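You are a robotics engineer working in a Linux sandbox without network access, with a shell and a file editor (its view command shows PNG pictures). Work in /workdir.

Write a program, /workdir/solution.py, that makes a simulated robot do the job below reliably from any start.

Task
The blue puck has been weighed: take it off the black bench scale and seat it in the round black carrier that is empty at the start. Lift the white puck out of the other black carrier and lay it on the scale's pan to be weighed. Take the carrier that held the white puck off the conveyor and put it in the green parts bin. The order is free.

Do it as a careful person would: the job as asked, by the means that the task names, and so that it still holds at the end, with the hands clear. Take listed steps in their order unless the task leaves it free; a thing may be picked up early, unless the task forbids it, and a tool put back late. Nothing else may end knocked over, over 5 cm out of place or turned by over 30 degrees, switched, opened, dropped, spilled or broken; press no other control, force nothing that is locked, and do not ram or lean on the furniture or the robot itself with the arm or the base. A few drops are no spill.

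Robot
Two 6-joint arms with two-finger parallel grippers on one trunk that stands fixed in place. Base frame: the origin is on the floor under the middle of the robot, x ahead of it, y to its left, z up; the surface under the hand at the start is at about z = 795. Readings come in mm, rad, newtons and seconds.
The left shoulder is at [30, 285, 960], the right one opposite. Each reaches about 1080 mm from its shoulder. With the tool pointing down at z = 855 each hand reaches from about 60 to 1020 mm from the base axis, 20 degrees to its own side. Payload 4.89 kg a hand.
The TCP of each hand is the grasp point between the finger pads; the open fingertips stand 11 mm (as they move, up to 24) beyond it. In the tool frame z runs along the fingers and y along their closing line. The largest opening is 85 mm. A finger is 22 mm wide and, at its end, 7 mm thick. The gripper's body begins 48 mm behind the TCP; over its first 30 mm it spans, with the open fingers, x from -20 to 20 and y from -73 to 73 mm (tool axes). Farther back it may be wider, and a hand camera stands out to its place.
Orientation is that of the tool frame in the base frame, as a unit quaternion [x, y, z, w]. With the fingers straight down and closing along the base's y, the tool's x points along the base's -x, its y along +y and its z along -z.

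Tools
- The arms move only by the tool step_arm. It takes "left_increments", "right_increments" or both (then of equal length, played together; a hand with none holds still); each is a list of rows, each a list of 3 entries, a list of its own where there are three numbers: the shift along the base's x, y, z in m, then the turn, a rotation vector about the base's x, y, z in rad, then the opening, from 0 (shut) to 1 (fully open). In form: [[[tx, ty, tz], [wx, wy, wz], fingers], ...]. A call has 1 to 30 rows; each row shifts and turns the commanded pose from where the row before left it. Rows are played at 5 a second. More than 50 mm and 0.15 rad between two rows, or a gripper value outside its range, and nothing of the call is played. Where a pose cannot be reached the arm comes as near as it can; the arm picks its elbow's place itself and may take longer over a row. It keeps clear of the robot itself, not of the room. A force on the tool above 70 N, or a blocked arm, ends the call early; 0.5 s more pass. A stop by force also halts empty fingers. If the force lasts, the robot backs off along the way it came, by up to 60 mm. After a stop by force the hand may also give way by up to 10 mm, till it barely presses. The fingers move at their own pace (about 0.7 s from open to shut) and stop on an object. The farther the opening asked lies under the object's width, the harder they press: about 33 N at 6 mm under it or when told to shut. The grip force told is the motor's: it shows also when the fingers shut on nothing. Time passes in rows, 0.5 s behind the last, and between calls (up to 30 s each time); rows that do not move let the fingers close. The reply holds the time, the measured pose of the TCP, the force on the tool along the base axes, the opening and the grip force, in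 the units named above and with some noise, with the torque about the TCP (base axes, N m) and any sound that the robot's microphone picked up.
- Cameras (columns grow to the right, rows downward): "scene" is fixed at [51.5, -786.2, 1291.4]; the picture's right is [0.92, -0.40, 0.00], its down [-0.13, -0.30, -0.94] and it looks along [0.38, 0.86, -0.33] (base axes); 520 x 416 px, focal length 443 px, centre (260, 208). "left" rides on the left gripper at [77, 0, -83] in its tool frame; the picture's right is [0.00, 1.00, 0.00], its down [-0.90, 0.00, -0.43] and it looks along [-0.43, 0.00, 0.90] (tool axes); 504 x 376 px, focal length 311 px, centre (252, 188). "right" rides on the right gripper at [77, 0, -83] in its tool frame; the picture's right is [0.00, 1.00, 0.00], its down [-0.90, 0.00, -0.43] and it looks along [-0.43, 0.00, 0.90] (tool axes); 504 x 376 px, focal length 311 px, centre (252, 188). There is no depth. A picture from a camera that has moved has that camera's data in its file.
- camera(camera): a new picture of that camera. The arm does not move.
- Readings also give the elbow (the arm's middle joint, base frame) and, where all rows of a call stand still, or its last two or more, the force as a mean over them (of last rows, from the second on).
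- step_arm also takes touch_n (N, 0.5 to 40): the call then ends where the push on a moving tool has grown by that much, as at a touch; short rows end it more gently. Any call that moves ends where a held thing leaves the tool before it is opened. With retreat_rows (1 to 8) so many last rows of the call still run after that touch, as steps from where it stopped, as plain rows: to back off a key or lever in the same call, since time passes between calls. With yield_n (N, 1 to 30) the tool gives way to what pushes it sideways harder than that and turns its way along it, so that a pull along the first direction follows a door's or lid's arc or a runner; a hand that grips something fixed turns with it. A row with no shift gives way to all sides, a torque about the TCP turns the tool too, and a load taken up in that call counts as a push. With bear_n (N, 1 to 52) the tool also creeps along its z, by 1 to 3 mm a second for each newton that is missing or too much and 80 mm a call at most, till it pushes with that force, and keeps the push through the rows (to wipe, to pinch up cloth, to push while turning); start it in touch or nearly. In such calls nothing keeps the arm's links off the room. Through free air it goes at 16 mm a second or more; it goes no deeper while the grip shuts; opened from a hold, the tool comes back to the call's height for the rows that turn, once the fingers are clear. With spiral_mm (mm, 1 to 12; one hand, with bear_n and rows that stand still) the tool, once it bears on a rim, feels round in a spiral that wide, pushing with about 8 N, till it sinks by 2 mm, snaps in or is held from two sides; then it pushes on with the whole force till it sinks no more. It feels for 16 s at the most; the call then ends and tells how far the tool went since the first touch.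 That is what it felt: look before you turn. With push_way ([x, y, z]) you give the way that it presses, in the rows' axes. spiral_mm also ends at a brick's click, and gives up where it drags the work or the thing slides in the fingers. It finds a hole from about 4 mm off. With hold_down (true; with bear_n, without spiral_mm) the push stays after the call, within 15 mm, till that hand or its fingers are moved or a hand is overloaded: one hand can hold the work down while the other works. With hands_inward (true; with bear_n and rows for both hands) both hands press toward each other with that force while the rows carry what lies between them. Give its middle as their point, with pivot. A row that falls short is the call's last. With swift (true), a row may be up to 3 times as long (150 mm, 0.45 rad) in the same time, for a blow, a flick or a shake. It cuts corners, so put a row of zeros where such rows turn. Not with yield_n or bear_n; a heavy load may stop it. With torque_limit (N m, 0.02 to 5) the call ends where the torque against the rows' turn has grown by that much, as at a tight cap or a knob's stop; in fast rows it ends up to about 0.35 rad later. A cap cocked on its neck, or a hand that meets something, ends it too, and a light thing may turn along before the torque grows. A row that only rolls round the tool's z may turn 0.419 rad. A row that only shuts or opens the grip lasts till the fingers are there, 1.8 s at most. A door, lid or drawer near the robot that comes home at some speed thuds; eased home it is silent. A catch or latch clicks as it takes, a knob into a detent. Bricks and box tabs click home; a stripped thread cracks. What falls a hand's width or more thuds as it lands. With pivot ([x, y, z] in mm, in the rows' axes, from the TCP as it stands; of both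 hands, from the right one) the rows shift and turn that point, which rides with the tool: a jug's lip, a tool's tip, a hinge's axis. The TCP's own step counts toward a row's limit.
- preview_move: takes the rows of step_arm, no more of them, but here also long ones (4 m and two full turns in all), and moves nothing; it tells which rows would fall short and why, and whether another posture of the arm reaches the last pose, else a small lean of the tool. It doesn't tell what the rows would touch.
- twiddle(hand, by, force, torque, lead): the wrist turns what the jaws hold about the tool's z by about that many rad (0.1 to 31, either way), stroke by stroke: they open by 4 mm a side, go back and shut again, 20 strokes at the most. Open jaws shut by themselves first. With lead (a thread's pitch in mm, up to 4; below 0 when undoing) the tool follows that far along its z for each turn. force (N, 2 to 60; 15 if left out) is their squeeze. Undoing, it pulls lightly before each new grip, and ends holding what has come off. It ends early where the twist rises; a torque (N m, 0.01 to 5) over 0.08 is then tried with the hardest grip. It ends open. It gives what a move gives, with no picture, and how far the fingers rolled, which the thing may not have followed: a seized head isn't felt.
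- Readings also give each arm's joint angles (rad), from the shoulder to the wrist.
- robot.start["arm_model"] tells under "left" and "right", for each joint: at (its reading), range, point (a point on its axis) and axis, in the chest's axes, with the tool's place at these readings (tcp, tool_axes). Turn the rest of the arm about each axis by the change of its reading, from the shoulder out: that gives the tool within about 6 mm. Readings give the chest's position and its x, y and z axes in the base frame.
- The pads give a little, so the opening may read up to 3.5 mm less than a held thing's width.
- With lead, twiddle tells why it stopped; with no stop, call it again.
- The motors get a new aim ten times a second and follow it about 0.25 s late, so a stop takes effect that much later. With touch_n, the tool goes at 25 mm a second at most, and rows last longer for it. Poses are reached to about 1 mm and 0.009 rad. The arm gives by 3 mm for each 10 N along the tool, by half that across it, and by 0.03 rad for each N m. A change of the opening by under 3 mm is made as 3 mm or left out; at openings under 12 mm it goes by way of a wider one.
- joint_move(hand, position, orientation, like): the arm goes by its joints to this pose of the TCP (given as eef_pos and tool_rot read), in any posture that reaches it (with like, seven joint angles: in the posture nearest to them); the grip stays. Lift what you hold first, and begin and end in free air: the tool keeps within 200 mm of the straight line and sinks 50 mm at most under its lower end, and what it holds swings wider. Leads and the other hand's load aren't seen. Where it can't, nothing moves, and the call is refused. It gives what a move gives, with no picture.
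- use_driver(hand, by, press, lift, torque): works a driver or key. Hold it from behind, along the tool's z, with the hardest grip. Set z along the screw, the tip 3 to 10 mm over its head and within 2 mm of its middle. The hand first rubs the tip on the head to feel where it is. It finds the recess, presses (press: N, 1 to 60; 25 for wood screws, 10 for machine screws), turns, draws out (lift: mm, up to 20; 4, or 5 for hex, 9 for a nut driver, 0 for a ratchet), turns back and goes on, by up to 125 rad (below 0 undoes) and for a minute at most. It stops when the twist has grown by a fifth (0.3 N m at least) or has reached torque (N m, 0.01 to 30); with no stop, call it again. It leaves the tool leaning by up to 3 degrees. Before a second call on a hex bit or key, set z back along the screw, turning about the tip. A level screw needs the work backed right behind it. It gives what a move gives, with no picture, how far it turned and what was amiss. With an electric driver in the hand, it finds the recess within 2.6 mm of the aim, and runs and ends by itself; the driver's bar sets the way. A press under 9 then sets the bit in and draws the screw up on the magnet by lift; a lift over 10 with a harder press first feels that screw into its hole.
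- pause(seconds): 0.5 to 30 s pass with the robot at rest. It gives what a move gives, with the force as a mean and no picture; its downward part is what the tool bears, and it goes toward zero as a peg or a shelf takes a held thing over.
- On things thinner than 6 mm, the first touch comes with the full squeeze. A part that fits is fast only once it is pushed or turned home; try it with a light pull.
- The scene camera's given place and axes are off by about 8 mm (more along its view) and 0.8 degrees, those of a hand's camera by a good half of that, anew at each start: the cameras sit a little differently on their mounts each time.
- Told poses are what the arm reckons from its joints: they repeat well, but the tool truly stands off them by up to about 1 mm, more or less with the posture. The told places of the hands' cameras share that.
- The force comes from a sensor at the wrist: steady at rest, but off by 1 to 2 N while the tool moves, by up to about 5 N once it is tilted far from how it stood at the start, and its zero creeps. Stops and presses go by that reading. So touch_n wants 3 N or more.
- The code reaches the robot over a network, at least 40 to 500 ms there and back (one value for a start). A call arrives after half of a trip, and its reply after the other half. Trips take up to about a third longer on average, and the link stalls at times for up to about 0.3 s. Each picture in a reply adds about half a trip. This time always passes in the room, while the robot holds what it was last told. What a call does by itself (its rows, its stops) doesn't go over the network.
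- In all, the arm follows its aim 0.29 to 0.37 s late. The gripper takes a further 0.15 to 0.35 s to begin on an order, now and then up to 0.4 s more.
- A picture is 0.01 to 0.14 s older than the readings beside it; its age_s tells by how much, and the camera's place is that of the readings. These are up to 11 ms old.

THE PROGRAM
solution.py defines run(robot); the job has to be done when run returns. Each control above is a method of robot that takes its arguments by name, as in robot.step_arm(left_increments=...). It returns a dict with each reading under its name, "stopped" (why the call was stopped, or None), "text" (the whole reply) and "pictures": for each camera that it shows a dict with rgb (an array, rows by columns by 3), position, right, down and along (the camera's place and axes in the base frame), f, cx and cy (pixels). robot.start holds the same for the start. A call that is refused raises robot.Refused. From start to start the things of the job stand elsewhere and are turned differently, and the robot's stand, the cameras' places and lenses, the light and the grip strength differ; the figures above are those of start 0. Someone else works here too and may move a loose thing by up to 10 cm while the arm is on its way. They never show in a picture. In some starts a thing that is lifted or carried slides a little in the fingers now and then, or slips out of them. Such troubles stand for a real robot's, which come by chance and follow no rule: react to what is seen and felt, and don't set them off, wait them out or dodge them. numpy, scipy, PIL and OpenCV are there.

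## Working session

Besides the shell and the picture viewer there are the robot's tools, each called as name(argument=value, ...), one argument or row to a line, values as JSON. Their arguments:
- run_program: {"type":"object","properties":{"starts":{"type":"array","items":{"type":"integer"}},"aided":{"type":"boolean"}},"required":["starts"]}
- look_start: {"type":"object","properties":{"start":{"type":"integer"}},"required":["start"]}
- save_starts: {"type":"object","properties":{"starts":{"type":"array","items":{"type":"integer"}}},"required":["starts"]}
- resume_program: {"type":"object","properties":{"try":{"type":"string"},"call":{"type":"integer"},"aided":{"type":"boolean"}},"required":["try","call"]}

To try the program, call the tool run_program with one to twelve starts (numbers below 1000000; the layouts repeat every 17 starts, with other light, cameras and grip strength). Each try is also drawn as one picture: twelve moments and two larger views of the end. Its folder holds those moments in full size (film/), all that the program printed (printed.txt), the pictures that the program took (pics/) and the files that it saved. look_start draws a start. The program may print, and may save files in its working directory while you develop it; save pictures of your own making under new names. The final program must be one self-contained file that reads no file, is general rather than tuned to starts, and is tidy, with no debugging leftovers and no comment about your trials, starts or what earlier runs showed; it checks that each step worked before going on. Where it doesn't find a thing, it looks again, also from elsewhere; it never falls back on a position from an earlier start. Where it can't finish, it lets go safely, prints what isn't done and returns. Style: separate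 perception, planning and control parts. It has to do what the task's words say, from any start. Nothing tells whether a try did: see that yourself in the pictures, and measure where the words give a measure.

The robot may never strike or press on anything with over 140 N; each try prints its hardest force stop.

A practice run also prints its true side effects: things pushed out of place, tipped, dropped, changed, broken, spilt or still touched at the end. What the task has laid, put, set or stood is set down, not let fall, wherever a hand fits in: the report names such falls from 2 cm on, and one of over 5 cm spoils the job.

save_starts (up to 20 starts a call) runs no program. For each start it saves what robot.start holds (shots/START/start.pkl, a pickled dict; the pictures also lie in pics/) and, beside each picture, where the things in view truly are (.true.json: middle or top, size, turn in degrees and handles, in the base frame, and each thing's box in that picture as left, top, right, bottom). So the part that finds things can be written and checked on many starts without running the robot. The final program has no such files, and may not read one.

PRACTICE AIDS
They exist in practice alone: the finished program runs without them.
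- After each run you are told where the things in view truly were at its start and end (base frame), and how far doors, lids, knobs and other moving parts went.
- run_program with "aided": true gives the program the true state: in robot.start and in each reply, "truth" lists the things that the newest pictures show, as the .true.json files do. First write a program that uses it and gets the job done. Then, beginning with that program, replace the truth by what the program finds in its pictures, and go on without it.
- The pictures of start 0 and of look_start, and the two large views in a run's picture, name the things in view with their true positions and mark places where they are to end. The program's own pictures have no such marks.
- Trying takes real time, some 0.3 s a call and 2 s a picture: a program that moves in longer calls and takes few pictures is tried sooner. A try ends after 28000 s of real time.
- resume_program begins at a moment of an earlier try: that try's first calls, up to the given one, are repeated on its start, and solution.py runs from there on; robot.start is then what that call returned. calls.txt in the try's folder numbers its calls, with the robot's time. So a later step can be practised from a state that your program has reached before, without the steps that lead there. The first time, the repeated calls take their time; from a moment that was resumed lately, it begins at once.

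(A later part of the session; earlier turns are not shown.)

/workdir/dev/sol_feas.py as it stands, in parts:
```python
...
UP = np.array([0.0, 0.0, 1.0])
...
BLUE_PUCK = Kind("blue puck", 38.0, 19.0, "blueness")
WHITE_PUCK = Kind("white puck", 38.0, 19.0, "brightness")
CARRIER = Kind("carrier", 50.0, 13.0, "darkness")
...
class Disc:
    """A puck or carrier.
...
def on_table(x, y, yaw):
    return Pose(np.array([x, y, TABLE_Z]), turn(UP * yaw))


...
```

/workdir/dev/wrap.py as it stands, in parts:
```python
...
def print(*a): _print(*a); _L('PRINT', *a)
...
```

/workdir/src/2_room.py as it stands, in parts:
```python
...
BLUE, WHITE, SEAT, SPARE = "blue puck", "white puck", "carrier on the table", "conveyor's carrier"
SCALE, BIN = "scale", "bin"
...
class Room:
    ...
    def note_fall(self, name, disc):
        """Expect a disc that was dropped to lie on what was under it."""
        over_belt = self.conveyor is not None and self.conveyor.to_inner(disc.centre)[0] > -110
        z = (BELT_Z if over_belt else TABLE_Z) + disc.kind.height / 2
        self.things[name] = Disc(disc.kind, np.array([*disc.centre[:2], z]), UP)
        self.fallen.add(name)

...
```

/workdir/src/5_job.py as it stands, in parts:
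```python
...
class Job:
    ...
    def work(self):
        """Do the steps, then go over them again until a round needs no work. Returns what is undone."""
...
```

```bash
cd /workdir && sed -n 1,175p src/1_perception.py; cat dev/res.sh dev/rf.sh build.sh; cat dev/t11.py dev/t12.py; cat dev/flip_lib.py; cat dev/b_flip.txt
```

```text
# ======================================================================================
# Perception
# ======================================================================================

def camera_pose(picture):
    axes = np.column_stack([picture["right"], picture["down"], picture["along"]])
    return Pose(np.array(picture["position"], float), Rotation.from_matrix(axes).as_matrix())


class View:
    """A hand camera's picture, with the pose of the tool and the camera's place on it."""

    def __init__(self, picture, tool, mount, opening):
        self.picture, self.tool, self.opening = picture, tool, opening
        self.camera = tool @ mount
        self.focal = picture["f"]
        self.middle = np.array([picture["cx"], picture["cy"]]) - 0.5
        self.rgb = cv2.GaussianBlur(picture["rgb"].astype(np.float32), (0, 0), 0.7)
        self.hidden = np.zeros(self.rgb.shape[:2], np.uint8)
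        tip, half = fingertip_reach(opening), opening / 2
        for side in (-1, 1):
            for xs, ys, zs in (((-12, 12), (half - 1, half + 15), (tip - 39, tip + 1)),
                               ((-19, 19), (half - 2, half + 42), (tip - 62, tip - 38))):
                self.hide(tool.to_outer(box_corners(xs, side * np.array(ys), zs)))

    @cached_property
    def brightness(self):
        return self.rgb.mean(axis=2)

    @cached_property
    def darkness(self):
        return -self.rgb[..., 1]

    @cached_property
    def balanced(self):
        """The colours with the camera's cast taken out, as judged from pale, greyish areas."""
        pixels = self.rgb[::4, ::4].reshape(-1, 3)
        low, high = pixels.min(axis=1), pixels.max(axis=1)
        grey = pixels[(low > 60) & (high < 250) & (high - low < 0.2 * high)]
        if len(grey) < 200:
            return self.rgb
        return self.rgb / np.median(grey / grey.mean(axis=1, keepdims=True), axis=0)

    @cached_property
    def blueness(self):
        return self.balanced[..., 2] - self.balanced[..., 0]

    @cached_property
    def greenness(self):
        red, green, blue = np.moveaxis(self.balanced, 2, 0)
        return (green - np.maximum(red, blue)) / (green + 15)

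    def project(self, points, camera=None):
        seen = (camera or self.camera).to_inner(points)
        return self.middle + self.focal * seen[..., :2] / np.maximum(seen[..., 2:], 5.0)

    def pixels_per_mm(self, point):
        return self.focal / np.linalg.norm(point - self.camera.origin)

    def onto_level(self, pixels, z):
        """Where the rays of these pixels meet the level plane at z."""
        slopes = (np.asarray(pixels, float) - self.middle) / self.focal
        rays = np.concatenate([slopes, np.ones_like(slopes[..., :1])], -1) @ self.camera.axes.T
        depth = (self.camera.origin[2] - z) / np.maximum(-rays[..., 2:], 0.5)
        return self.camera.origin + rays * depth

    def hide(self, points):
        """Mark what lies behind the convex body with these corners as not seen."""
        cv2.fillConvexPoly(self.hidden, cv2.convexHull(self.project(points).round().astype(np.int32)), 1)

    def hide_disc(self, disc, margin=1.5):
        radius, half = disc.kind.radius + margin, disc.kind.height / 2
        self.hide(np.vstack([disc.circle(radius, half), disc.circle(radius, -half)]))

    def frames(self, pixels):
        rows, columns = self.hidden.shape
        return np.all((pixels >= 2) & (pixels <= [columns - 3, rows - 3]), axis=-1)

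    def shows(self, pixels):
        return self.frames(pixels) & (sample(self.hidden, pixels) == 0)

    def level_at(self, channel, points):
        """The median of a channel over those of the points that are in view, or NaN."""
        pixels = self.project(points)
        values = sample(getattr(self, channel), pixels)[self.shows(pixels)]
        return float(np.median(values)) if len(values) else np.nan

    def from_above(self, channel, z, cell):
        """The channel's slopes redrawn on the level plane at z, and each cell's place."""
        rows, columns = self.hidden.shape
        corners = self.onto_level([[0, 0], [columns, 0], [0, rows], [columns, rows]], z)
        low, high = corners.min(axis=0), corners.max(axis=0)
        xs, ys = np.meshgrid(np.arange(low[0], high[0], cell), np.arange(low[1], high[1], cell))
        places = np.stack([xs, ys, np.full_like(xs, z)], axis=-1)
        pixels = self.project(places)
        blur = 0.4 * cell * self.focal / (self.camera.origin[2] - z)
        image = sample(cv2.GaussianBlur(getattr(self, channel), (0, 0), blur), pixels)
        shown = cv2.erode(self.shows(pixels).astype(np.uint8), np.ones((3, 3), np.uint8))
        return soft_slopes(image, blur=0.8) * shown[..., None], places


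def sample(image, pixels):
    grid = np.asarray(pixels, np.float32).reshape(len(pixels), -1, 2)
    values = cv2.remap(image, grid, None, cv2.INTER_LINEAR, borderMode=cv2.BORDER_REPLICATE)
    return values.reshape(np.shape(pixels)[:-1])


def soft_slopes(image, blur):
    """The image's gradient, with all clear edges brought to about the same strength."""
    image = cv2.GaussianBlur(image, (0, 0), blur)
    slopes = np.stack([cv2.Sobel(image, -1, 1, 0), cv2.Sobel(image, -1, 0, 1)], axis=-1) / 8
    return slopes / (np.linalg.norm(slopes, axis=-1, keepdims=True) + 2.0)


def edge_slopes(image, pixels, normals, reach):
    """How steeply the image falls along each normal, at half-pixel offsets within reach."""
    offsets = np.arange(-reach - 1, reach + 1.01, 0.5)
    lines = pixels[:, None] + offsets[:, None] * normals[:, None]
    sideways = normals[:, None, ::-1] * [1.5, -1.5]
    profile = sum(sample(image, lines + k * sideways) for k in (-1, 0, 1)) / 3
    return offsets[1:-1], profile[:, :-2] - profile[:, 2:]


def steepest(offsets, slopes):
    """The offset and steepness of each line's best edge; nearer edges are preferred."""
    nearness = 1 - 0.4 * (offsets / offsets[-1]) ** 2
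    peaks = (slopes[:, 1:-1] >= slopes[:, :-2]) & (slopes[:, 1:-1] >= slopes[:, 2:])
    best = np.argmax(np.where(peaks, (slopes * nearness)[:, 1:-1], 0), axis=1) + 1
    rows = np.arange(len(slopes))
    before, top, after = (slopes[rows, best + k] for k in (-1, 0, 1))
    nudge = np.clip(0.5 * (before - after) / np.minimum(before - 2 * top + after, -1e-6), -0.5, 0.5)
    return offsets[best] + 0.5 * nudge, top * peaks[rows, best - 1]


def fit_edges(image, outline, start, spread, reach):
    """Move a model's outline, by up to about reach pixels, onto the edges in an image.

    outline(values) gives the model's pixels, their outward normals and which of them are in
    view; spread says how far each value may be expected to lie from its start.
    Returns the values and the share of the outline in view that lies on an edge.
    """
    start, spread = np.asarray(start, float), np.asarray(spread, float)
    values, first = start.copy(), max(4.0, round(reach))
    for reach in (first, first, max(3.0, first // 2), 3.0, 2.0, 2.0):
        pixels, normals, shown = outline(values)
        if shown.sum() < 16:
            return values, 0.0
        moved = [outline(values + step)[0] - pixels for step in np.diag(spread * 1e-3)]
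        jacobian = np.column_stack([np.sum(m * normals, axis=1)[shown] * 1e3 for m in moved])
        offsets, steepness = steepest(*edge_slopes(image, pixels[shown], normals[shown], reach))
        clear = np.clip(steepness / max(0.5 * np.median(steepness), 2.0), 0, 1) ** 2
        step = np.zeros(len(values))
        for width in (reach, reach / 2, reach / 4, reach / 4):
            weights = clear / (1 + ((offsets - jacobian @ step) / width) ** 2) ** 2
            step = np.linalg.solve(jacobian.T * weights @ jacobian + np.eye(len(values)),
                                   jacobian.T * weights @ offsets - (values - start) / spread)
        values = values + step * spread
    pixels, normals = pixels[shown], normals[shown]
    along = edge_slopes(image, pixels, normals[:, ::-1] * [1, -1], 0.0)[1][:, 1]
    on_edge = np.abs(offsets - jacobian @ step) < 1.0
    return values, float(np.mean(on_edge & (steepness > 1.5) & (np.abs(along) < 0.3 * steepness)))


def prism_outline(view, top, bottom):
    """Both face loops of a flat body in the picture; shown are the points that bound it."""
    loops = [view.project(top), view.project(bottom)]
    normals = []
    for loop in loops:
        across = unit(np.roll(loop, -1, axis=0) - np.roll(loop, 1, axis=0))[:, ::-1] * [1, -1]
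        normals.append(across * np.sign(np.sum(across * (loop - loop.mean(axis=0)))))
    top_bounds = np.sum((loops[0] - loops[1]) * normals[0], axis=1) >= 0
    pixels = np.vstack(loops)
    return pixels, np.vstack(normals), np.concatenate([top_bounds, ~top_bounds]) & view.shows(pixels)

#!/bin/sh
# res.sh Wx Wy < body : dev build whose run resumes with a known conveyor anchor; body uses job, room
cd /workdir; ./build.sh dev >/dev/null
printf '\n\ndef run(robot):\n  try:\n    job = Job(_Proxy(robot).resumed()); room = job.room; room.conveyor = on_table(%s, %s, 0)\n' $1 $2 >> solution.py
sed 's/^/    /' >> solution.py
printf '  except Exception: print(_tb.format_exc()[-900:])\n' >> solution.py
python3 -m py_compile solution.py
#!/bin/sh
# like res.sh, with flip_lib
cd /workdir; ./build.sh dev >/dev/null; cat dev/flip_lib.py >> solution.py
printf '\n\ndef run(robot):\n  try:\n    P = _Proxy(robot).resumed(); job = Job(P); room = job.room; room.conveyor = on_table(%s, %s, 0)\n' $1 $2 >> solution.py
sed 's/^/    /' >> solution.py
printf '  except Exception: print(_tb.format_exc()[-900:])\n' >> solution.py
python3 -m py_compile solution.py
#!/bin/sh
# build.sh [dev]: concatenates src into solution.py
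cd /workdir && cat src/[0-8]*.py > solution.py && if [ "$1" = dev ]; then cat dev/wrap.py >> solution.py; fi && python3 -m py_compile solution.py && wc -l solution.py
from lib import *
from vp import V
import time,os
S_=S
def tr(r): return [t for t in r['truth'] if t['name']=='puck' and 45<t['tilt']<135]
for run,truth in (('031_start70',(312,-93,833)),('032_start2',(714,33,833))):
    for f in sorted(glob.glob(f'/workdir/runs/{run}/v*.pkl')):
        n=int(f[-7:-4])
        if n<(18 if '70' in run else 7): continue
        v,r=V(run,n); p=v.project(np.array(truth,float))
        if not v.shows(p[None])[0] or v.camera.to_inner(np.array(truth,float))[2]<50: continue
        t=time.time(); g=S.standing_guesses(v,S.WHITE_PUCK); dt=time.time()-t
        fits=[S.fit_disc(v,x,slack=6,tilt_slack=0.2,height_slack=1.0) for x in g]
        print(run,n,p.round(),f'{dt:.1f}s',[(i,(d.centre-truth).round().astype(int).tolist(),round(np.degrees(S.bearing(d.normal))),round(np.degrees(d.tilt)),round(d.support,2),bool(S.looks_like(v,d))) for i,d in enumerate(fits) if np.linalg.norm(d.centre-truth)<30][:1],'other',max([round(d.support,2) for d in fits if np.linalg.norm(d.centre-truth)>=30],default=0))
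# false positives of find_standing over saved pictures
from lib import *
from vp import V
import re,random
from multiprocessing import Pool
def job(a):
    run,n,W=a; v,r=V(run,n)
    room=S.Room(); room.conveyor=S.on_table(*W,0)
    return [(run,n,d.centre.round().tolist(),(d.centre[:2]-W).round().tolist(),round(d.support,2)) for d in S.find_standing(v,S.WHITE_PUCK) if room.may_be(S.WHITE,d)]
jobs=[]
for d in sorted(glob.glob('/workdir/runs/0[23][1268]_*')):
    try: L=open(d+'/log.txt').read()
    except: continue
    m=re.search(r'spot white puck \[([\d.]+), ([\d.]+)',L)
    if not m: continue
    W=np.array([float(m.group(1)),float(m.group(2))])
    for m in re.finditer(r'PIC (\d+) \w+ \[[^]]*, ([\d.]+)\]  \|',L):
        if float(m.group(2))>960: jobs.append((d.split('/')[-1],int(m.group(1)),W))
random.seed(1); random.shuffle(jobs); jobs=jobs[:int(sys.argv[1])]
cv2.setNumThreads(1)
with Pool(8) as p: out=sum(p.map(job,jobs),[])
print(len(jobs),'pictures')
for o in sorted(out): print(o)

def flip_poses(carrier, yaw, side, o=80.0, b=4.0, a1=64, a2=108, gap=2.0, da=4):
    way = heading(yaw + side * np.pi / 2)
    foot = np.array([*carrier.centre[:2], TABLE_Z]) + CARRIER.radius * way
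    across = np.cross(UP, way)
    slant = np.arcsin((CARRIER.height - b) / o)
    axes = turn(-slant * across) @ tool_axes(yaw)
    tip = foot - 2 * CARRIER.radius * way + b * UP
    def hand(tip, axes, o):
        return Pose(tip + side * axes[:, 1] * o / 2 - axes[:, 2] * fingertip_reach(o), axes)
    start = hand(tip - gap * way, axes, FULL_OPENING)
    poses = []
    for a in np.arange(0, a2 + 1, da):
        t = foot + turn(np.radians(min(a, 90)) * across) @ (tip - foot)
        if a > 90:
            p2 = foot + CARRIER.height * way
            t = p2 + turn(np.radians(a - 90) * across) @ (t - p2)
        poses.append(hand(t, turn(np.radians(min(a, a1)) * across) @ axes, o))
    return start, poses, way

def state(P, arm, tag=''):
    r = P._r.pause(seconds=0.5); h = arm.name
    t = P._r.camera(camera=h)['truth']
    R = Rotation.from_quat(r[h + '_tool_rot']).as_matrix()
    _L('ST', tag, r[h + '_eef_pos'], 'roll', round(np.degrees(np.arcsin(R[2, 1])), 1), 'F', r[h + '_wrist_force'], 'T', r[h + '_ft_torque'], 'o', r[h + '_opening'], 'g', r[h + '_gripper_force'],
       [(x['centre'], x.get('tilt'), x.get('foot_top_z')) for x in t if x['name'] == 'puck carrier' and np.linalg.norm(np.array(x['centre']) - arm.pose.origin) < 200])

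def flip2(carrier, yaw, side, stages, b=6.0, gap=0.5):
    """stages: (tilt of disc, roll of hand beyond start, opening)"""
    way = heading(yaw + side * np.pi / 2)
    foot = np.array([*carrier.centre[:2], TABLE_Z]) + CARRIER.radius * way
    across = np.cross(UP, way)
    axes0 = turn(-np.radians(4.5) * across) @ tool_axes(yaw)
    out = []
    for a, r, o in stages:
        tip = foot + turn(np.radians(a) * across) @ (b * UP - (2 * CARRIER.radius + gap) * way)
        axes = turn(np.radians(r) * across) @ axes0
        out.append((Pose(tip + side * axes[:, 1] * o / 2 - axes[:, 2] * fingertip_reach(o), axes), o))
    return out
def rel2(ps, cap=85): return [[((b.origin - a.origin) / 1000).tolist(), turn_vector(b.axes @ a.axes.T).tolist(), min(o, cap) / 85] for (a, _), (b, o) in zip(ps, ps[1:])]
def still(n, o): return [[[0, 0, 0], [0, 0, 0], o / 85]] * n
arm = job.left; job.parked.add(job.right)
room.things[BIN] = on_table(395, 380, np.radians(-2)); room.things[SCALE] = on_table(520, -35, 0)
room.things[SPARE] = Disc(CARRIER, np.array([630.7, 372, 801.5]), UP)
arm.set_opening(85)
one = flip2(room.things[SPARE], 0.0, -1, [(a, a, 85) for a in np.linspace(0, ROLL, 19)])
two = flip2(room.things[SPARE], 0.0, -1, [(a, ROLL, o) for a, o in zip(np.linspace(ROLL, 100, 23), np.geomspace(85, 23, 23))])
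start = one[0][0]
job.travel(arm, [start], back=HOVER)
arm.move(start.advanced(-HOVER))
arm.feel(start.advanced(8))
opt = dict(bear_n=42, push_way=[0, 0, -1])
arm.play(still(5, 85) + still(6, 80) + rel2(one, 80), **opt); state(P, arm, 'up')
opt['bear_n'] = 12
arm.play(still(5, 80) + rel2(two, 80), **opt); state(P, arm, '82')
arm.opening_asked = arm.opening + 4
opt['bear_n'] = 12
arm.play(still(3, arm.opening_asked) + arm.rows([arm.pose.shifted([0, -50, 0])], 5, 0.1), **opt); state(P, arm, '110')
arm.move(arm.pose.advanced(-40), step=6); state(P, arm, 'back40')
arm.move(arm.pose.shifted(60 * UP), arm.pose.shifted([0, 100, 150])); state(P, arm, 'up')
```

```bash
cd /workdir && cp -r src dev/src_v8a && cat dev/wrap.py && sed -n 135,150p runs/042_start109/calls.txt && cat > dev/b_109.txt <<'EOF'
room.things[BIN] = on_table(395, 380, np.radians(-2)); room.things[SCALE] = on_table(520, -35, 0)
room.things[SEAT] = Disc(CARRIER, np.array([484, -203, 801.5]), UP)
room.things[BLUE] = Disc(BLUE_PUCK, np.array([484, -203, 812.5]), UP)
room.things[WHITE] = Disc(WHITE_PUCK, np.array([538, -35, 822.5]), UP)
room.note_fall(SPARE, Disc(CARRIER, np.array([630, 372, 900.]), UP))
job.parked.add(job.right)
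job.survey = lambda: None
print(job.work())
EOF
dev/res.sh 846 214 < dev/b_109.txt; grep -n "spot scale" runs/042_start109/log.txt | tail -2; grep -n "spot bin" runs/042_start109/log.txt | tail -2
```

```text
# ---- development wrapper ----
import pickle as _pk, time as _tm, traceback as _tb, sys as _sys
_log = open('log.txt', 'w')
def _L(*a): _log.write(' '.join(str(x) for x in a) + '\n'); _log.flush()
_print = print
def print(*a): _print(*a); _L('PRINT', *a)
def _r(x, n=0): return np.round(x, n).tolist() if n else np.round(x).astype(int).tolist()
def _d(t):
    if t is None: return None
    if isinstance(t, Disc): return f'{_r(t.centre,1)} tilt {np.degrees(t.tilt):.0f} sup {t.support:.2f}'
    return f'{_r(t.origin,1)} yaw {np.degrees(t.yaw):.1f}'
class _Proxy:
    def __init__(s, r): s._r = r; s.start = r.start; s.Refused = r.Refused; s.n = 0; s.calls = 0; s.truth = []; s.t = 0
    def resumed(s):
        s.start = dict(s._r.pause(seconds=0.5)); s.start['pictures'] = {h: s._r.camera(camera=h)['pictures'][h] for h in ('left', 'right')}; return s
    def __getattr__(s, name):
        f = getattr(s._r, name)
        def g(**k):
            s.calls += 1
            try: rep = f(**k)
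            except Exception as e: _L(s.calls, name, 'EXC', e); raise
            s.t = rep.get('time', s.t)
            h = 'left' if 'left_increments' in k else 'right'
            if name == 'camera':
                s.truth = rep.get('truth', [])
            elif name == 'preview_move':
                if 'every row is in reach' not in rep['text']: _L(s.calls, 'preview', h, rep['text'][:150].replace('\n', ' '))
            elif name == 'step_arm':
                for h in ('left', 'right'):
                    if h + '_increments' not in k: continue
                    R = Rotation.from_quat(rep[h + '_tool_rot']).as_matrix()
                    _L(s.calls, f't{s.t}', h, len(k[h + '_increments']), {a: b for a, b in k.items() if 'incr' not in a} or '', rep[h + '_eef_pos'], 'yaw', _r(np.degrees(tool_yaw(Pose(0, R)))), 'tip', _r(np.degrees(np.arccos(min(1, -R[2, 2])))), 'F', rep[h + '_wrist_force'], 'o', rep[h + '_opening'], (rep['stopped'] or '')[:80])
            elif k.get('seconds') != 0.5: _L(s.calls, name, k, (rep.get('stopped') or '')[:80])
            return rep
        return g
_look = Arm.look
def _look2(s):
    v = _look(s); P = s.robot
    _pk.dump(dict(picture=v.picture, tool=(v.tool.origin, v.tool.axes), mount=(s.mount.origin, s.mount.axes), opening=v.opening, truth=P.truth, hand=s.name, hidden=np.packbits(v.hidden)), open(f'v{P.n:03d}.pkl', 'wb'))
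    _L(P.calls, 'PIC', P.n, s.name, _r(s.pose.origin, 1), ('held ' + _d(s.load)) if s.load is not None else '', '|', ' '.join(f"{t['name'].replace('puck carrier','K').replace('parts bin','bin').replace('bench scale','S')}{_r(t.get('centre', t.get('top')))}{t.get('tilt') or ''}" for t in P.truth if t['name'] in ('puck', 'puck carrier', 'carrier', 'parts bin', 'bench scale')))
    P.n += 1
    return v
Arm.look = _look2
_spot = Room.spot
def _spot2(s, v, name):
    t = _tm.process_time(); ok = _spot(s, v, name); _L('   spot', name, _d(s.things[name]) if ok else None, f'{_tm.process_time()-t:.1f}s'); return ok
Room.spot = _spot2
_run = run
def run(robot):
    try: _run(_Proxy(robot))
    except Exception: print(_tb.format_exc()[-900:])
135 182.1 s step_arm
136 183.1 s step_arm
137 184.7 s step_arm
138 186.0 s step_arm
139 189.6 s preview_move
140 195.9 s step_arm
141 197.5 s step_arm
142 199.3 s pause
143 199.6 s preview_move
144 201.0 s step_arm
145 203.1 s step_arm
146 204.3 s pause
147 204.5 s camera
148 205.8 s preview_move
149 207.7 s step_arm
150 208.9 s pause
252:   spot scale [520.2, -36.1, 795.0] yaw -0.2 0.3s
433:   spot scale [520.4, -35.9, 795.0] yaw -0.2 0.4s
417:   spot bin [396.2, 380.0, 795.0] yaw -92.6 0.2s
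487:   spot bin [397.2, 380.1, 795.0] yaw -92.5 0.2s
```

```bash
cd /workdir && sed -i 's/on_table(395, 380, np.radians(-2))/on_table(396, 380, np.radians(-92.6))/' dev/b_109.txt && dev/res.sh 846 214 < dev/b_109.txt
```

```text
(no output)
```

resume_program(
  try="042_start109",
  call=146,
  aided=true,
)

```text
start 109: the program ran to its end; ended at 499 s after 188 calls; force stops 0; side effects: none; picture: runs/053_start109/film.png
truly, at the start (base frame, mm): puck middle [538.0, -35.0, 822.0], turned -90.0 degrees; carrier top [484.0, -203.0, 803.0], turned 0.0 degrees; puck middle [846.0, 214.0, 963.0], turned -90.0 degrees; bench scale pan top [538.0, -35.0, 813.0], turned -90.0 degrees; puck carrier middle [846.0, 214.0, 952.0], turned -90.0 degrees; good bin top [395.0, 380.0, 799.0], turned -2.0 degrees; parts bin middle [395.0, 380.0, 857.0], turned -2.0 degrees; start button middle [739.0, -255.0, 874.0], slid to -0.0 (shut 0.0, open 4.0); puck carrier middle [484.0, -203.0, 801.0], turned 0.0 degrees; bench scale tare button middle [434.0, -90.0, 814.0], slid to -0.0 (shut 0.0, open 2.0); stop button middle [739.0, -317.0, 874.0], slid to -0.0 (shut 0.0, open 4.0); bench scale middle [520.0, -35.0, 804.0], turned -90.0 degrees; reset button middle [739.0, -379.0, 874.0], slid to -0.0 (shut 0.0, open 4.0); direction switch middle [840.0, -270.0, 881.0], turned to -30.0 degrees (shut -30.0, open 30.0)
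truly, at the end (base frame, mm): puck middle [484.0, -203.0, 812.0], turned -86.0 degrees; carrier top [484.0, -203.0, 803.0], turned 0.0 degrees; puck middle [540.0, -36.0, 822.0], turned -87.0 degrees; bench scale pan top [538.0, -35.0, 813.0], turned -90.0 degrees; puck carrier middle [402.0, 377.0, 805.0], turned -81.0 degrees; good bin top [394.0, 380.0, 799.0], turned -2.0 degrees; start button middle [739.0, -255.0, 874.0], slid to -0.0 (shut 0.0, open 4.0); parts bin middle [394.0, 380.0, 857.0], turned -2.0 degrees; puck carrier middle [484.0, -203.0, 801.0], turned 0.0 degrees
truly, parts that move: start button slides from 0 (shut) to 4 (open) mm: -0 at the start, -0 to -0 on the way, -0 at the end; bench scale tare button slides from 0 (shut) to 2 (open) mm: -0 at the start, -0 to -0 on the way, -0 at the end; stop button slides from 0 (shut) to 4 (open) mm: -0 at the start, -0 to -0 on the way, -0 at the end; reset button slides from 0 (shut) to 4 (open) mm: -0 at the start, -0 to -0 on the way, -0 at the end; direction switch turns from -30 (shut) to 30 (open) degrees: -30 at the start, -30 to -30 on the way, -30 at the end
Setback: the fingers met something on their way down to the conveyor's carrier.
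Setback: the conveyor's carrier slipped out of the fingers.
Setback: the conveyor's carrier slipped out of the fingers.
Setback: the conveyor's carrier slipped out of the fingers.
Setback: the conveyor's carrier slipped out of the fingers.
[]
```

```bash
cd /workdir && grep -v "preview" runs/053_start109/log.txt | cut -c1-230 | sed -n 18,150p
```

```text
26 t241.2 left 8  [362.9, 377.1, 1185.2] yaw 0 tip 0 F [-0.6, -0.2, 0.2] o 85.1 
28 PIC 5 left [362.5, 376.8, 1185.5]  | puck[484, -203, 812] carrier[484, -203, 803] puck[540, -36, 822] K[630, 372, 801]180 bin[394, 380, 857] K[484, -203, 801]
   spot bin [398.0, 380.0, 795.0] yaw -92.2 0.2s
29 t245.9 left 1  [362.5, 376.7, 1185.6] yaw 0 tip 0 F [-0.6, 0.1, -0.2] o 24.8 
31 t249.4 left 12  [592.8, 393.5, 860.5] yaw 60 tip 0 F [-0.7, -0.6, 0.3] o 24.8 
33 PIC 6 left [592.9, 393.7, 860.5]  | puck[484, -203, 812] carrier[484, -203, 803] puck[540, -36, 822] K[630, 372, 801]180 bin[394, 380, 857] K[484, -203, 801] S[520, -35, 804]
   spot conveyor's carrier [630.8, 372.5, 801.2] tilt 0 sup 0.91 0.1s
34 t252.1 left 1  [593.0, 394.5, 860.3] yaw 60 tip 0 F [-0.7, -0.2, 0.0] o 24.8 
35 t255.3 left 13 {'touch_n': 4.0} [593.1, 394.7, 831.7] yaw 60 tip 0 F [-0.7, -0.3, 0.9] o 24.8 stopped in row 12 (left hand): the force on the tool changed by as much as was a
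PRINT Setback: the fingers met something on their way down to the conveyor's carrier.
36 t256.3 left 1  [593.0, 394.8, 851.3] yaw 60 tip 0 F [-0.9, -0.1, -0.3] o 24.8 
38 t259.5 left 10  [632.4, 368.1, 1003.2] yaw 0 tip 0 F [-0.4, -0.1, 0.1] o 24.8 
39 t261.7 left 1  [632.4, 368.6, 1003.4] yaw 0 tip 0 F [-0.2, 0.1, -0.3] o 85.1 
41 PIC 7 left [632.4, 368.6, 1003.4]  | puck[484, -203, 812] carrier[484, -203, 803] puck[540, -36, 822] K[630, 372, 801]180 bin[394, 380, 857] K[484, -203, 801]
   spot conveyor's carrier [631.0, 372.1, 800.1] tilt 0 sup 0.99 0.0s
43 t266.2 left 8  [364.1, 377.1, 1185.5] yaw 0 tip 0 F [-0.7, 0.0, -0.5] o 85.1 
45 PIC 8 left [364.0, 376.9, 1185.7]  | puck[484, -203, 812] carrier[484, -203, 803] puck[540, -36, 822] K[630, 372, 801]180 bin[394, 380, 857] K[484, -203, 801]
   spot bin [397.3, 379.9, 795.0] yaw -91.9 0.2s
47 t271.5 left 11  [632.0, 383.1, 849.9] yaw 0 tip 13 F [-0.7, -0.6, 0.7] o 85.1 
49 PIC 9 left [632.3, 383.4, 849.6]  | puck[484, -203, 812] carrier[484, -203, 803] puck[540, -36, 822] K[630, 372, 801]180 bin[394, 380, 857] K[484, -203, 801] S[520, -35, 804]
   spot conveyor's carrier [630.7, 372.2, 801.1] tilt 0 sup 0.99 0.0s
50 t274.2 left 1  [632.8, 384.4, 850.6] yaw 0 tip 13 F [-0.7, -0.4, -0.2] o 85.1 
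51 t277.9 left 15 {'touch_n': 4.0} [639.7, 381.5, 817.3] yaw 0 tip 13 F [-0.3, -0.2, 0.5] o 85.1 stopped in row 15 (left hand): the force on the tool changed by as much as was a
52 t284.9 left 29 {'bear_n': 42.0, 'push_way': [-0.0, -0.0, -1.0]} [641.0, 332.4, 854.7] yaw 0 tip 56 F [-5.4, 3.0, 46.5] o 86.0 
53 t291.1 left 27 {'bear_n': 11.0, 'push_way': [-0.0, -0.0, -1.0]} [637.9, 271.6, 896.4] yaw 0 tip 57 F [-0.4, -1.4, 15.7] o 25.2 
54 t294.2 left 11 {'bear_n': 11.0, 'push_way': [-0.0, -0.0, -1.0]} [636.9, 222.1, 885.3] yaw 0 tip 56 F [-0.6, -2.1, -1.0] o 29.2 
55 t296.0 left 5  [630.1, 194.7, 904.7] yaw 0 tip 56 F [-0.4, -2.5, -1.4] o 29.2 
57 t299.0 left 9  [632.1, 238.4, 1002.9] yaw 0 tip 0 F [-0.5, -0.7, -0.6] o 29.2 
58 t300.6 left 1  [632.2, 238.4, 1002.8] yaw 0 tip 0 F [-0.1, -0.7, -0.2] o 85.1 
60 PIC 10 left [632.1, 238.4, 1002.8]  | puck[484, -203, 812] carrier[484, -203, 803] puck[540, -36, 822] K[629, 271, 801] bin[394, 380, 857] S[520, -35, 804] K[484, -203, 801]
   spot conveyor's carrier [629.8, 270.6, 800.8] tilt 0 sup 0.97 1.2s
61 t306.6 left 1  [632.2, 238.4, 1002.8] yaw 0 tip 0 F [-0.3, -0.5, -0.6] o 25.2 
63 t309.5 left 9  [591.4, 248.8, 860.3] yaw -60 tip 0 F [-0.5, -0.1, 0.0] o 25.2 
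65 PIC 11 left [591.4, 248.7, 860.5]  | puck[484, -203, 812] carrier[484, -203, 803] puck[540, -36, 822] K[629, 271, 801] bin[394, 380, 857] S[520, -35, 804] K[484, -203, 801]
   spot conveyor's carrier [629.1, 270.5, 801.3] tilt 0 sup 0.95 0.0s
66 t312.2 left 1  [591.3, 248.7, 860.5] yaw -60 tip 0 F [-0.5, -0.2, -0.2] o 25.2 
67 t315.7 left 13 {'touch_n': 4.0} [590.8, 248.1, 826.9] yaw -60 tip 0 F [0.0, -1.0, 0.6] o 25.2 stopped in row 13 (left hand): the force on the tool changed by as much as was a
68 t316.7 left 1  [590.8, 248.6, 827.0] yaw -60 tip 0 F [-0.3, -0.5, -0.2] o 25.2 
69 t318.4 left 1  [590.9, 248.8, 827.7] yaw -60 tip 0 F [-0.4, -0.3, 0.2] o 11.2 
70 t319.6 left 2  [590.8, 248.6, 847.0] yaw -60 tip 0 F [-0.3, -0.3, -1.7] o 11.2 
72 t325.3 left 25  [587.8, 297.8, 858.8] yaw -44 tip 5 F [-0.8, -0.1, -0.8] o 0.0 stopped in row 6 (left hand): the held thing left the tool; the commanded pose i
PRINT Setback: the conveyor's carrier slipped out of the fingers.
73 t326.7 left 1  [587.9, 297.8, 858.8] yaw -44 tip 4 F [-0.8, -0.2, -0.7] o 20.0 
74 pause {'seconds': 1.0} 
76 t331.1 left 7  [618.4, 324.4, 1003.0] yaw 0 tip 0 F [0.1, 0.0, -0.5] o 20.0 
77 t333.1 left 1  [618.4, 324.2, 1003.0] yaw 0 tip 0 F [0.1, -0.4, -0.5] o 85.1 
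79 PIC 12 left [618.4, 324.2, 1003.0]  | puck[484, -203, 812] carrier[484, -203, 803] puck[540, -36, 822] K[623, 301, 801] bin[394, 380, 857] S[520, -35, 804] K[484, -203, 801]
   spot conveyor's carrier [624.1, 299.9, 800.9] tilt 0 sup 0.97 1.4s
81 t338.9 left 8  [363.6, 376.5, 1185.4] yaw 0 tip 0 F [-0.6, -0.4, -0.7] o 85.1 
83 PIC 13 left [363.8, 376.4, 1185.5]  | puck[484, -203, 812] carrier[484, -203, 803] puck[540, -36, 822] K[623, 301, 801] bin[394, 380, 857] K[484, -203, 801]
   spot bin [397.4, 380.0, 795.0] yaw -92.2 0.2s
84 t343.5 left 1  [363.7, 376.4, 1185.6] yaw 0 tip 0 F [-0.4, -0.6, -0.3] o 25.2 
86 t347.1 left 12  [585.4, 321.8, 860.3] yaw 60 tip 0 F [-0.2, -0.3, 0.4] o 25.2 
88 PIC 14 left [585.5, 321.9, 860.1]  | puck[484, -203, 812] carrier[484, -203, 803] puck[540, -36, 822] K[623, 301, 801] bin[394, 380, 857] S[520, -35, 804] K[484, -203, 801]
   spot conveyor's carrier [623.5, 300.7, 801.4] tilt 0 sup 0.93 0.0s
89 t349.8 left 1  [585.9, 322.8, 861.2] yaw 60 tip 0 F [-0.3, -0.7, -0.3] o 25.2 
90 t353.4 left 13 {'touch_n': 4.0} [585.7, 323.0, 826.8] yaw 60 tip 0 F [-0.4, -0.8, 0.0] o 25.2 stopped in row 13 (left hand): the force on the tool changed by as much as was a
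91 t354.4 left 1  [585.7, 322.9, 826.8] yaw 60 tip 0 F [-0.3, -0.7, -0.3] o 25.2 
92 t356.0 left 1  [585.6, 322.9, 827.3] yaw 60 tip 0 F [-0.7, -0.9, 0.0] o 11.2 
93 t357.3 left 2  [585.9, 323.0, 847.4] yaw 60 tip 0 F [-0.2, -0.8, -1.7] o 11.2 
95 t364.7 left 30  [542.9, 335.8, 881.6] yaw 27 tip 9 F [-0.7, -0.3, -0.5] o 0.0 stopped in row 13 (left hand): the held thing left the tool; the commanded pose 
PRINT Setback: the conveyor's carrier slipped out of the fingers.
96 t366.4 left 1  [542.9, 335.8, 881.7] yaw 27 tip 9 F [-0.4, -0.6, -0.1] o 20.0 
97 pause {'seconds': 1.0} 
99 t370.2 left 5  [561.3, 296.2, 1003.6] yaw 0 tip 0 F [0.0, 0.0, -0.4] o 20.0 
100 t372.1 left 1  [561.7, 297.1, 1003.4] yaw 0 tip 0 F [-0.3, -0.3, -0.6] o 85.1 
102 PIC 15 left [561.6, 297.1, 1003.4]  | puck[484, -203, 812] carrier[484, -203, 803] puck[540, -36, 822] K[570, 302, 801] bin[394, 380, 857] S[520, -35, 804] K[484, -203, 801]
   spot conveyor's carrier [571.1, 301.7, 800.1] tilt 0 sup 1.00 0.0s
104 t376.3 left 7  [363.6, 376.6, 1185.3] yaw 0 tip 0 F [-0.4, -0.8, -0.2] o 85.1 
106 PIC 16 left [363.6, 376.3, 1185.4]  | puck[484, -203, 812] carrier[484, -203, 803] puck[540, -36, 822] K[570, 302, 801] bin[394, 380, 857] K[484, -203, 801]
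   spot bin [397.9, 380.1, 795.0] yaw -92.1 0.1s
107 t380.5 left 1  [363.6, 376.3, 1185.4] yaw 0 tip 0 F [-0.4, -0.6, -0.3] o 24.5 
109 t386.2 left 23  [539.7, 270.7, 858.9] yaw 135 tip 0 F [-1.3, -0.8, 0.1] o 24.5 
111 PIC 17 left [539.7, 270.8, 859.0]  | puck[484, -203, 812] carrier[484, -203, 803] puck[540, -36, 822] K[570, 302, 801] bin[394, 380, 857] S[520, -35, 804] K[484, -203, 801]
   spot conveyor's carrier [569.9, 301.9, 801.9] tilt 0 sup 1.00 0.0s
112 t388.9 left 1  [538.6, 271.2, 861.0] yaw 135 tip 0 F [-0.4, -0.3, -0.8] o 24.8 
113 t392.5 left 13 {'touch_n': 4.0} [538.9, 270.4, 826.8] yaw 135 tip 0 F [-0.2, -0.4, 0.5] o 24.8 stopped in row 13 (left hand): the force on the tool changed by as much as was a
114 t393.5 left 1  [538.8, 270.4, 826.8] yaw 135 tip 0 F [-0.3, -0.5, 0.3] o 24.8 
115 t394.9 left 1  [539.1, 270.2, 827.4] yaw 135 tip 0 F [-0.6, -1.1, 0.9] o 11.5 
116 t396.2 left 2  [538.4, 270.1, 847.5] yaw 135 tip 0 F [-0.7, -0.5, -1.7] o 11.5 
118 t402.4 left 30  [607.1, 319.3, 858.4] yaw 77 tip 7 F [-0.7, -0.6, -0.4] o 0.0 stopped in row 13 (left hand): the held thing left the tool; the commanded pose 
PRINT Setback: the conveyor's carrier slipped out of the fingers.
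119 t403.8 left 1  [607.3, 319.4, 858.2] yaw 77 tip 7 F [-0.9, -0.5, -0.9] o 20.9 
120 pause {'seconds': 1.0} 
122 t409.1 left 12  [647.7, 307.2, 1003.5] yaw 0 tip 0 F [-0.3, -0.1, -0.1] o 20.9 
123 t411.1 left 1  [647.7, 307.1, 1003.5] yaw 0 tip 0 F [-0.7, -0.2, -0.2] o 85.1 
125 PIC 18 left [647.8, 307.1, 1003.5]  | puck[484, -203, 812] carrier[484, -203, 803] puck[540, -36, 822] K[631, 308, 801] bin[394, 380, 857] S[520, -35, 804] K[484, -203, 801]
   spot conveyor's carrier [631.2, 307.3, 801.6] tilt 0 sup 0.99 0.0s
127 t415.6 left 8  [363.5, 376.8, 1185.4] yaw 0 tip 1 F [-0.2, -0.1, -0.1] o 85.1 
129 PIC 19 left [363.7, 376.6, 1185.4]  | puck[484, -203, 812] carrier[484, -203, 803] puck[540, -36, 822] K[631, 308, 801] bin[394, 380, 857] K[484, -203, 801]
   spot bin [397.8, 380.2, 795.0] yaw -92.4 0.2s
130 t420.6 left 1  [363.7, 376.6, 1185.4] yaw 0 tip 0 F [-0.1, -0.6, 0.1] o 25.2 
132 t424.2 left 12  [593.2, 329.2, 861.8] yaw 60 tip 0 F [-0.6, -0.8, 0.1] o 25.2 
134 PIC 20 left [593.2, 329.2, 861.8]  | puck[484, -203, 812] carrier[484, -203, 803] puck[540, -36, 822] K[631, 308, 801] bin[394, 380, 857] S[520, -35, 804] K[484, -203, 801]
   spot conveyor's carrier [631.2, 307.7, 801.6] tilt 0 sup 0.95 0.0s
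135 t426.9 left 1  [593.1, 329.0, 861.1] yaw 60 tip 0 F [-0.4, -0.2, 0.5] o 25.2 
136 t430.4 left 13 {'touch_n': 4.0} [593.3, 330.7, 826.8] yaw 60 tip 0 F [0.0, -0.1, 1.1] o 25.2 stopped in row 13 (left hand): the force on the tool changed by as much as was a
137 t431.4 left 1  [593.3, 330.7, 826.9] yaw 60 tip 0 F [0.0, -0.3, 0.3] o 25.2 
138 t432.9 left 1  [593.2, 330.7, 827.5] yaw 60 tip 1 F [-1.1, -0.5, 1.1] o 11.2 
139 t434.1 left 2  [593.5, 330.8, 847.6] yaw 60 tip 1 F [0.0, -0.8, -0.7] o 11.2 
141 t443.4 left 28  [402.9, 400.0, 1001.8] yaw -2 tip 17 F [-0.3, -1.4, -1.7] o 11.2 
143 PIC 21 left [403.0, 399.9, 1001.7] held [-0.1, -44.1, 25.5] tilt 1 sup 0.95 | puck[484, -203, 812] carrier[484, -203, 803] puck[540, -36, 822] K[402, 366, 964]17 bin[394, 380, 857] K[484, -203, 801]
   spot bin [394.7, 378.7, 795.0] yaw -92.4 0.2s
144 t447.8 left 30 {'touch_n': 4.0} [403.2, 400.1, 956.5] yaw -2 tip 17 F [-0.5, -1.6, -0.5] o 0.0 stopped in row 10 (left hand): the held thing left the tool; the commanded pose 
PRINT Setback: the conveyor's carrier slipped out of the fingers.
145 t449.2 left 1  [402.9, 399.9, 956.6] yaw -2 tip 17 F [-0.7, -1.3, -0.3] o 20.0 
146 pause {'seconds': 1.0} 
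148 t452.7 left 3  [403.0, 361.9, 1003.6] yaw 0 tip 0 F [-0.2, -0.5, -0.1] o 20.0 
149 t454.5 left 1  [403.3, 362.2, 1003.7] yaw 0 tip 0 F [-0.2, -0.3, 0.2] o 84.8 
151 PIC 22 left [403.3, 362.2, 1003.7]  | puck[484, -203, 812] carrier[484, -203, 803] puck[540, -36, 822] K[402, 377, 805] bin[394, 380, 857] K[484, -203, 801]
   spot conveyor's carrier [402.1, 376.9, 806.4] tilt 0 sup 1.00 0.6s
153 t458.9 left 5  [361.0, 375.9, 1185.4] yaw 0 tip 0 F [0.0, -0.6, -0.4] o 84.8 
155 PIC 23 left [361.0, 376.0, 1185.4]  | puck[484, -203, 812] carrier[484, -203, 803] puck[540, -36, 822] K[402, 377, 805] bin[394, 380, 857] K[484, -203, 801]
   spot bin [397.7, 379.3, 795.0] yaw -92.3 0.1s
157 t464.6 left 14  [517.5, 269.0, 1211.0] yaw -90 tip 29 F [0.0, 0.9, -0.1] o 84.8 
159 t468.5 right 14  [501.3, -206.7, 959.6] yaw 0 tip 0 F [-0.2, 0.6, 0.0] o 84.8 
161 PIC 24 right [501.4, -206.8, 959.7]  | puck[484, -203, 812] carrier[484, -203, 803] puck[540, -36, 822] K[402, 377, 805] K[484, -203, 801] S[520, -35, 804] bin[394, 380, 857]
   spot carrier on the table [483.8, -202.8, 801.5] tilt 0 sup 1.00 0.0s
163 t471.7 right 2  [521.4, -206.9, 895.2] yaw 0 tip 0 F [-0.2, 1.3, -0.3] o 84.8 
165 PIC 25 right [521.6, -207.1, 895.3]  | puck[484, -203, 812] carrier[484, -203, 803] puck[540, -36, 822] K[402, 377, 805] K[484, -203, 801] S[520, -35, 804] bin[394, 380, 857]
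   spot blue puck [483.8, -202.9, 811.9] tilt 0 sup 1.00 0.0s
167 t477.2 right 14  [522.8, -332.7, 1209.3] yaw 90 tip 29 F [-0.8, 0.6, -0.5] o 84.8 
169 t481.1 left 14  [541.3, -40.6, 1026.2] yaw 0 tip 0 F [0.1, -1.3, 0.1] o 84.8 
171 PIC 26 left [541.3, -40.1, 1026.6]  | puck[484, -203, 812] carrier[484, -203, 803] puck[540, -36, 822] K[402, 377, 805] S[520, -35, 804] K[484, -203, 801]
   spot white puck [540.5, -36.6, 823.1] tilt 0 sup 1.00 0.0s
173 t484.6 left 2  [499.2, -39.2, 1095.6] yaw 0 tip 0 F [0.5, -0.5, 0.0] o 84.8 
175 PIC 27 left [499.2, -39.2, 1095.5]  | puck[484, -203, 812] carrier[484, -203, 803] puck[540, -36, 822] K[402, 377, 805] S[520, -35, 804] K[484, -203, 801]
   spot scale [520.0, -35.6, 795.0] yaw -0.2 0.2s
177 t489.6 left 10  [403.0, 373.1, 1008.5] yaw 0 tip 0 F [-0.6, -0.6, 0.0] o 84.8 
179 PIC 28 left [403.6, 374.1, 1008.4]  | puck[484, -203, 812] carrier[484, -203, 803] puck[540, -36, 822] K[402, 377, 805] bin[394, 380, 857] K[484, -203, 801]
   spot conveyor's carrier [402.0, 377.2, 806.5] tilt 0 sup 1.00 0.0s
181 t493.4 left 5  [363.0, 375.4, 1185.4] yaw 0 tip 0 F [-0.5, -0.5, -0.8] o 84.8 
183 PIC 29 left [362.8, 375.6, 1185.2]  | puck[484, -203, 812] carrier[484, -203, 803] puck[540, -36, 822] K[402, 377, 805] bin[394, 380, 857] K[484, -203, 801]
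```

View /workdir/runs/053_start109/film.png

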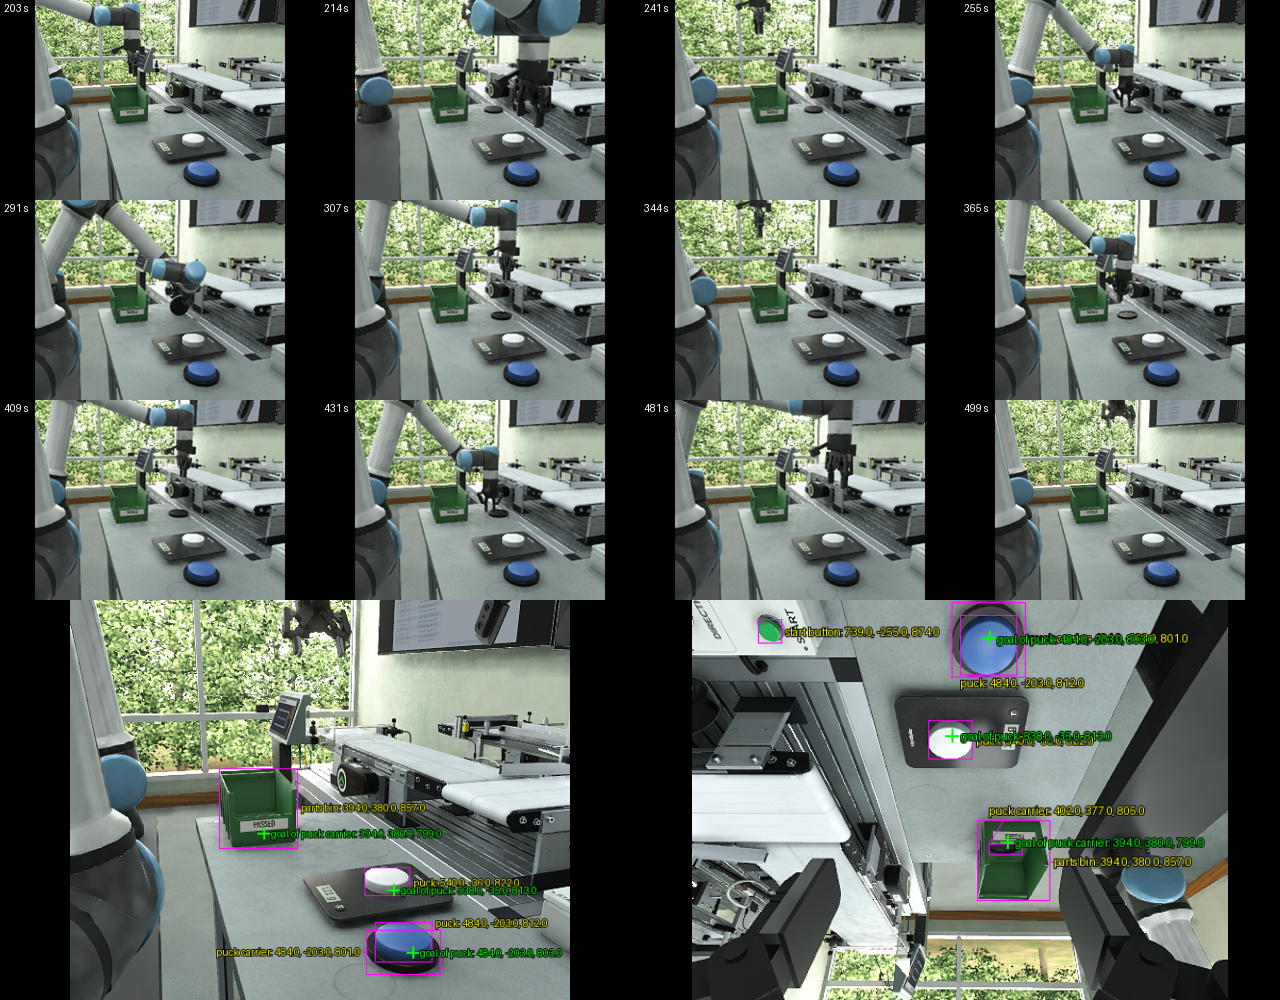

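```bash
cd /workdir; grep -n "PIC\|PRINT" runs/042_start106/log.txt | cut -c1-220 | sed -n 25,50p; cat dev/vp.py; cd dev; python3 vp.py 042_start106:30,31,32,34
```

```text
113:137 PIC 22 left [462.0, 324.3, 1183.7]  | 
116:141 PIC 23 left [360.5, 267.3, 1171.3]  | 
119:145 PIC 24 left [580.8, 396.3, 1171.3]  | 
122:149 PIC 25 left [260.6, 477.1, 1171.2]  | 
125:153 PIC 26 left [581.0, 46.9, 1171.4]  | 
128:157 PIC 27 left [584.4, 297.9, 999.9]  | 
131:161 PIC 28 left [441.0, 364.5, 1183.5]  | 
135:166 PIC 29 left [587.7, 257.9, 860.4]  | 
143:PRINT Setback: the conveyor's carrier slipped out of the fingers.
148:180 PIC 30 left [563.7, 323.2, 1000.3]  | 
151:184 PIC 31 left [515.1, 324.5, 1184.5]  | 
154:188 PIC 32 left [580.9, 397.1, 1171.3]  | 
157:192 PIC 33 left [360.7, 266.4, 1171.6]  | 
160:196 PIC 34 left [580.7, 47.6, 1172.4]  | 
163:200 PIC 35 left [259.6, 477.3, 1170.6]  | 
167:205 PIC 36 left [758.0, 416.4, 1215.7]  | 
171:210 PIC 37 left [758.2, 157.1, 1216.9]  | 
174:214 PIC 38 left [241.3, 45.4, 1169.9]  | 
179:220 PIC 39 left [698.2, -124.2, 1193.7]  | 
183:226 PIC 40 right [373.2, -220.9, 1169.5]  | 
186:230 PIC 41 right [572.8, -400.4, 1170.0]  | 
189:234 PIC 42 right [234.5, -350.0, 1170.0]  | 
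192:238 PIC 43 right [402.9, -620.5, 1170.0]  | 
196:244 PIC 44 left [439.4, 365.8, 1184.2]  | 
198:PRINT Setback: the conveyor's carrier is nowhere to be seen.
202:251 PIC 45 right [439.0, -229.5, 960.6]  | 
from lib import *
def V(run,n,keep=False):
    r=pickle.load(open(f'/workdir/runs/{run}/v{n:03d}.pkl','rb')); v=S.View(r['picture'],S.Pose(*r['tool']),S.Pose(*r['mount']),r['opening'])
    if keep: v.hidden=np.unpackbits(r['hidden']).reshape(v.hidden.shape)
    return v,r
if __name__=='__main__':
    ims=[]
    for a in sys.argv[1:]:
        run,ns=a.split(':')
        for n in ns.split(','):
            v,r=V(run,int(n)); im=v.picture['rgb'][:,:,::-1].copy(); cv2.putText(im,f'{run} {n}',(5,18),0,0.5,(0,255,255),2); ims.append(im)
    sheet(ims,min(3,len(ims)) if len(ims)!=4 else 2)
```

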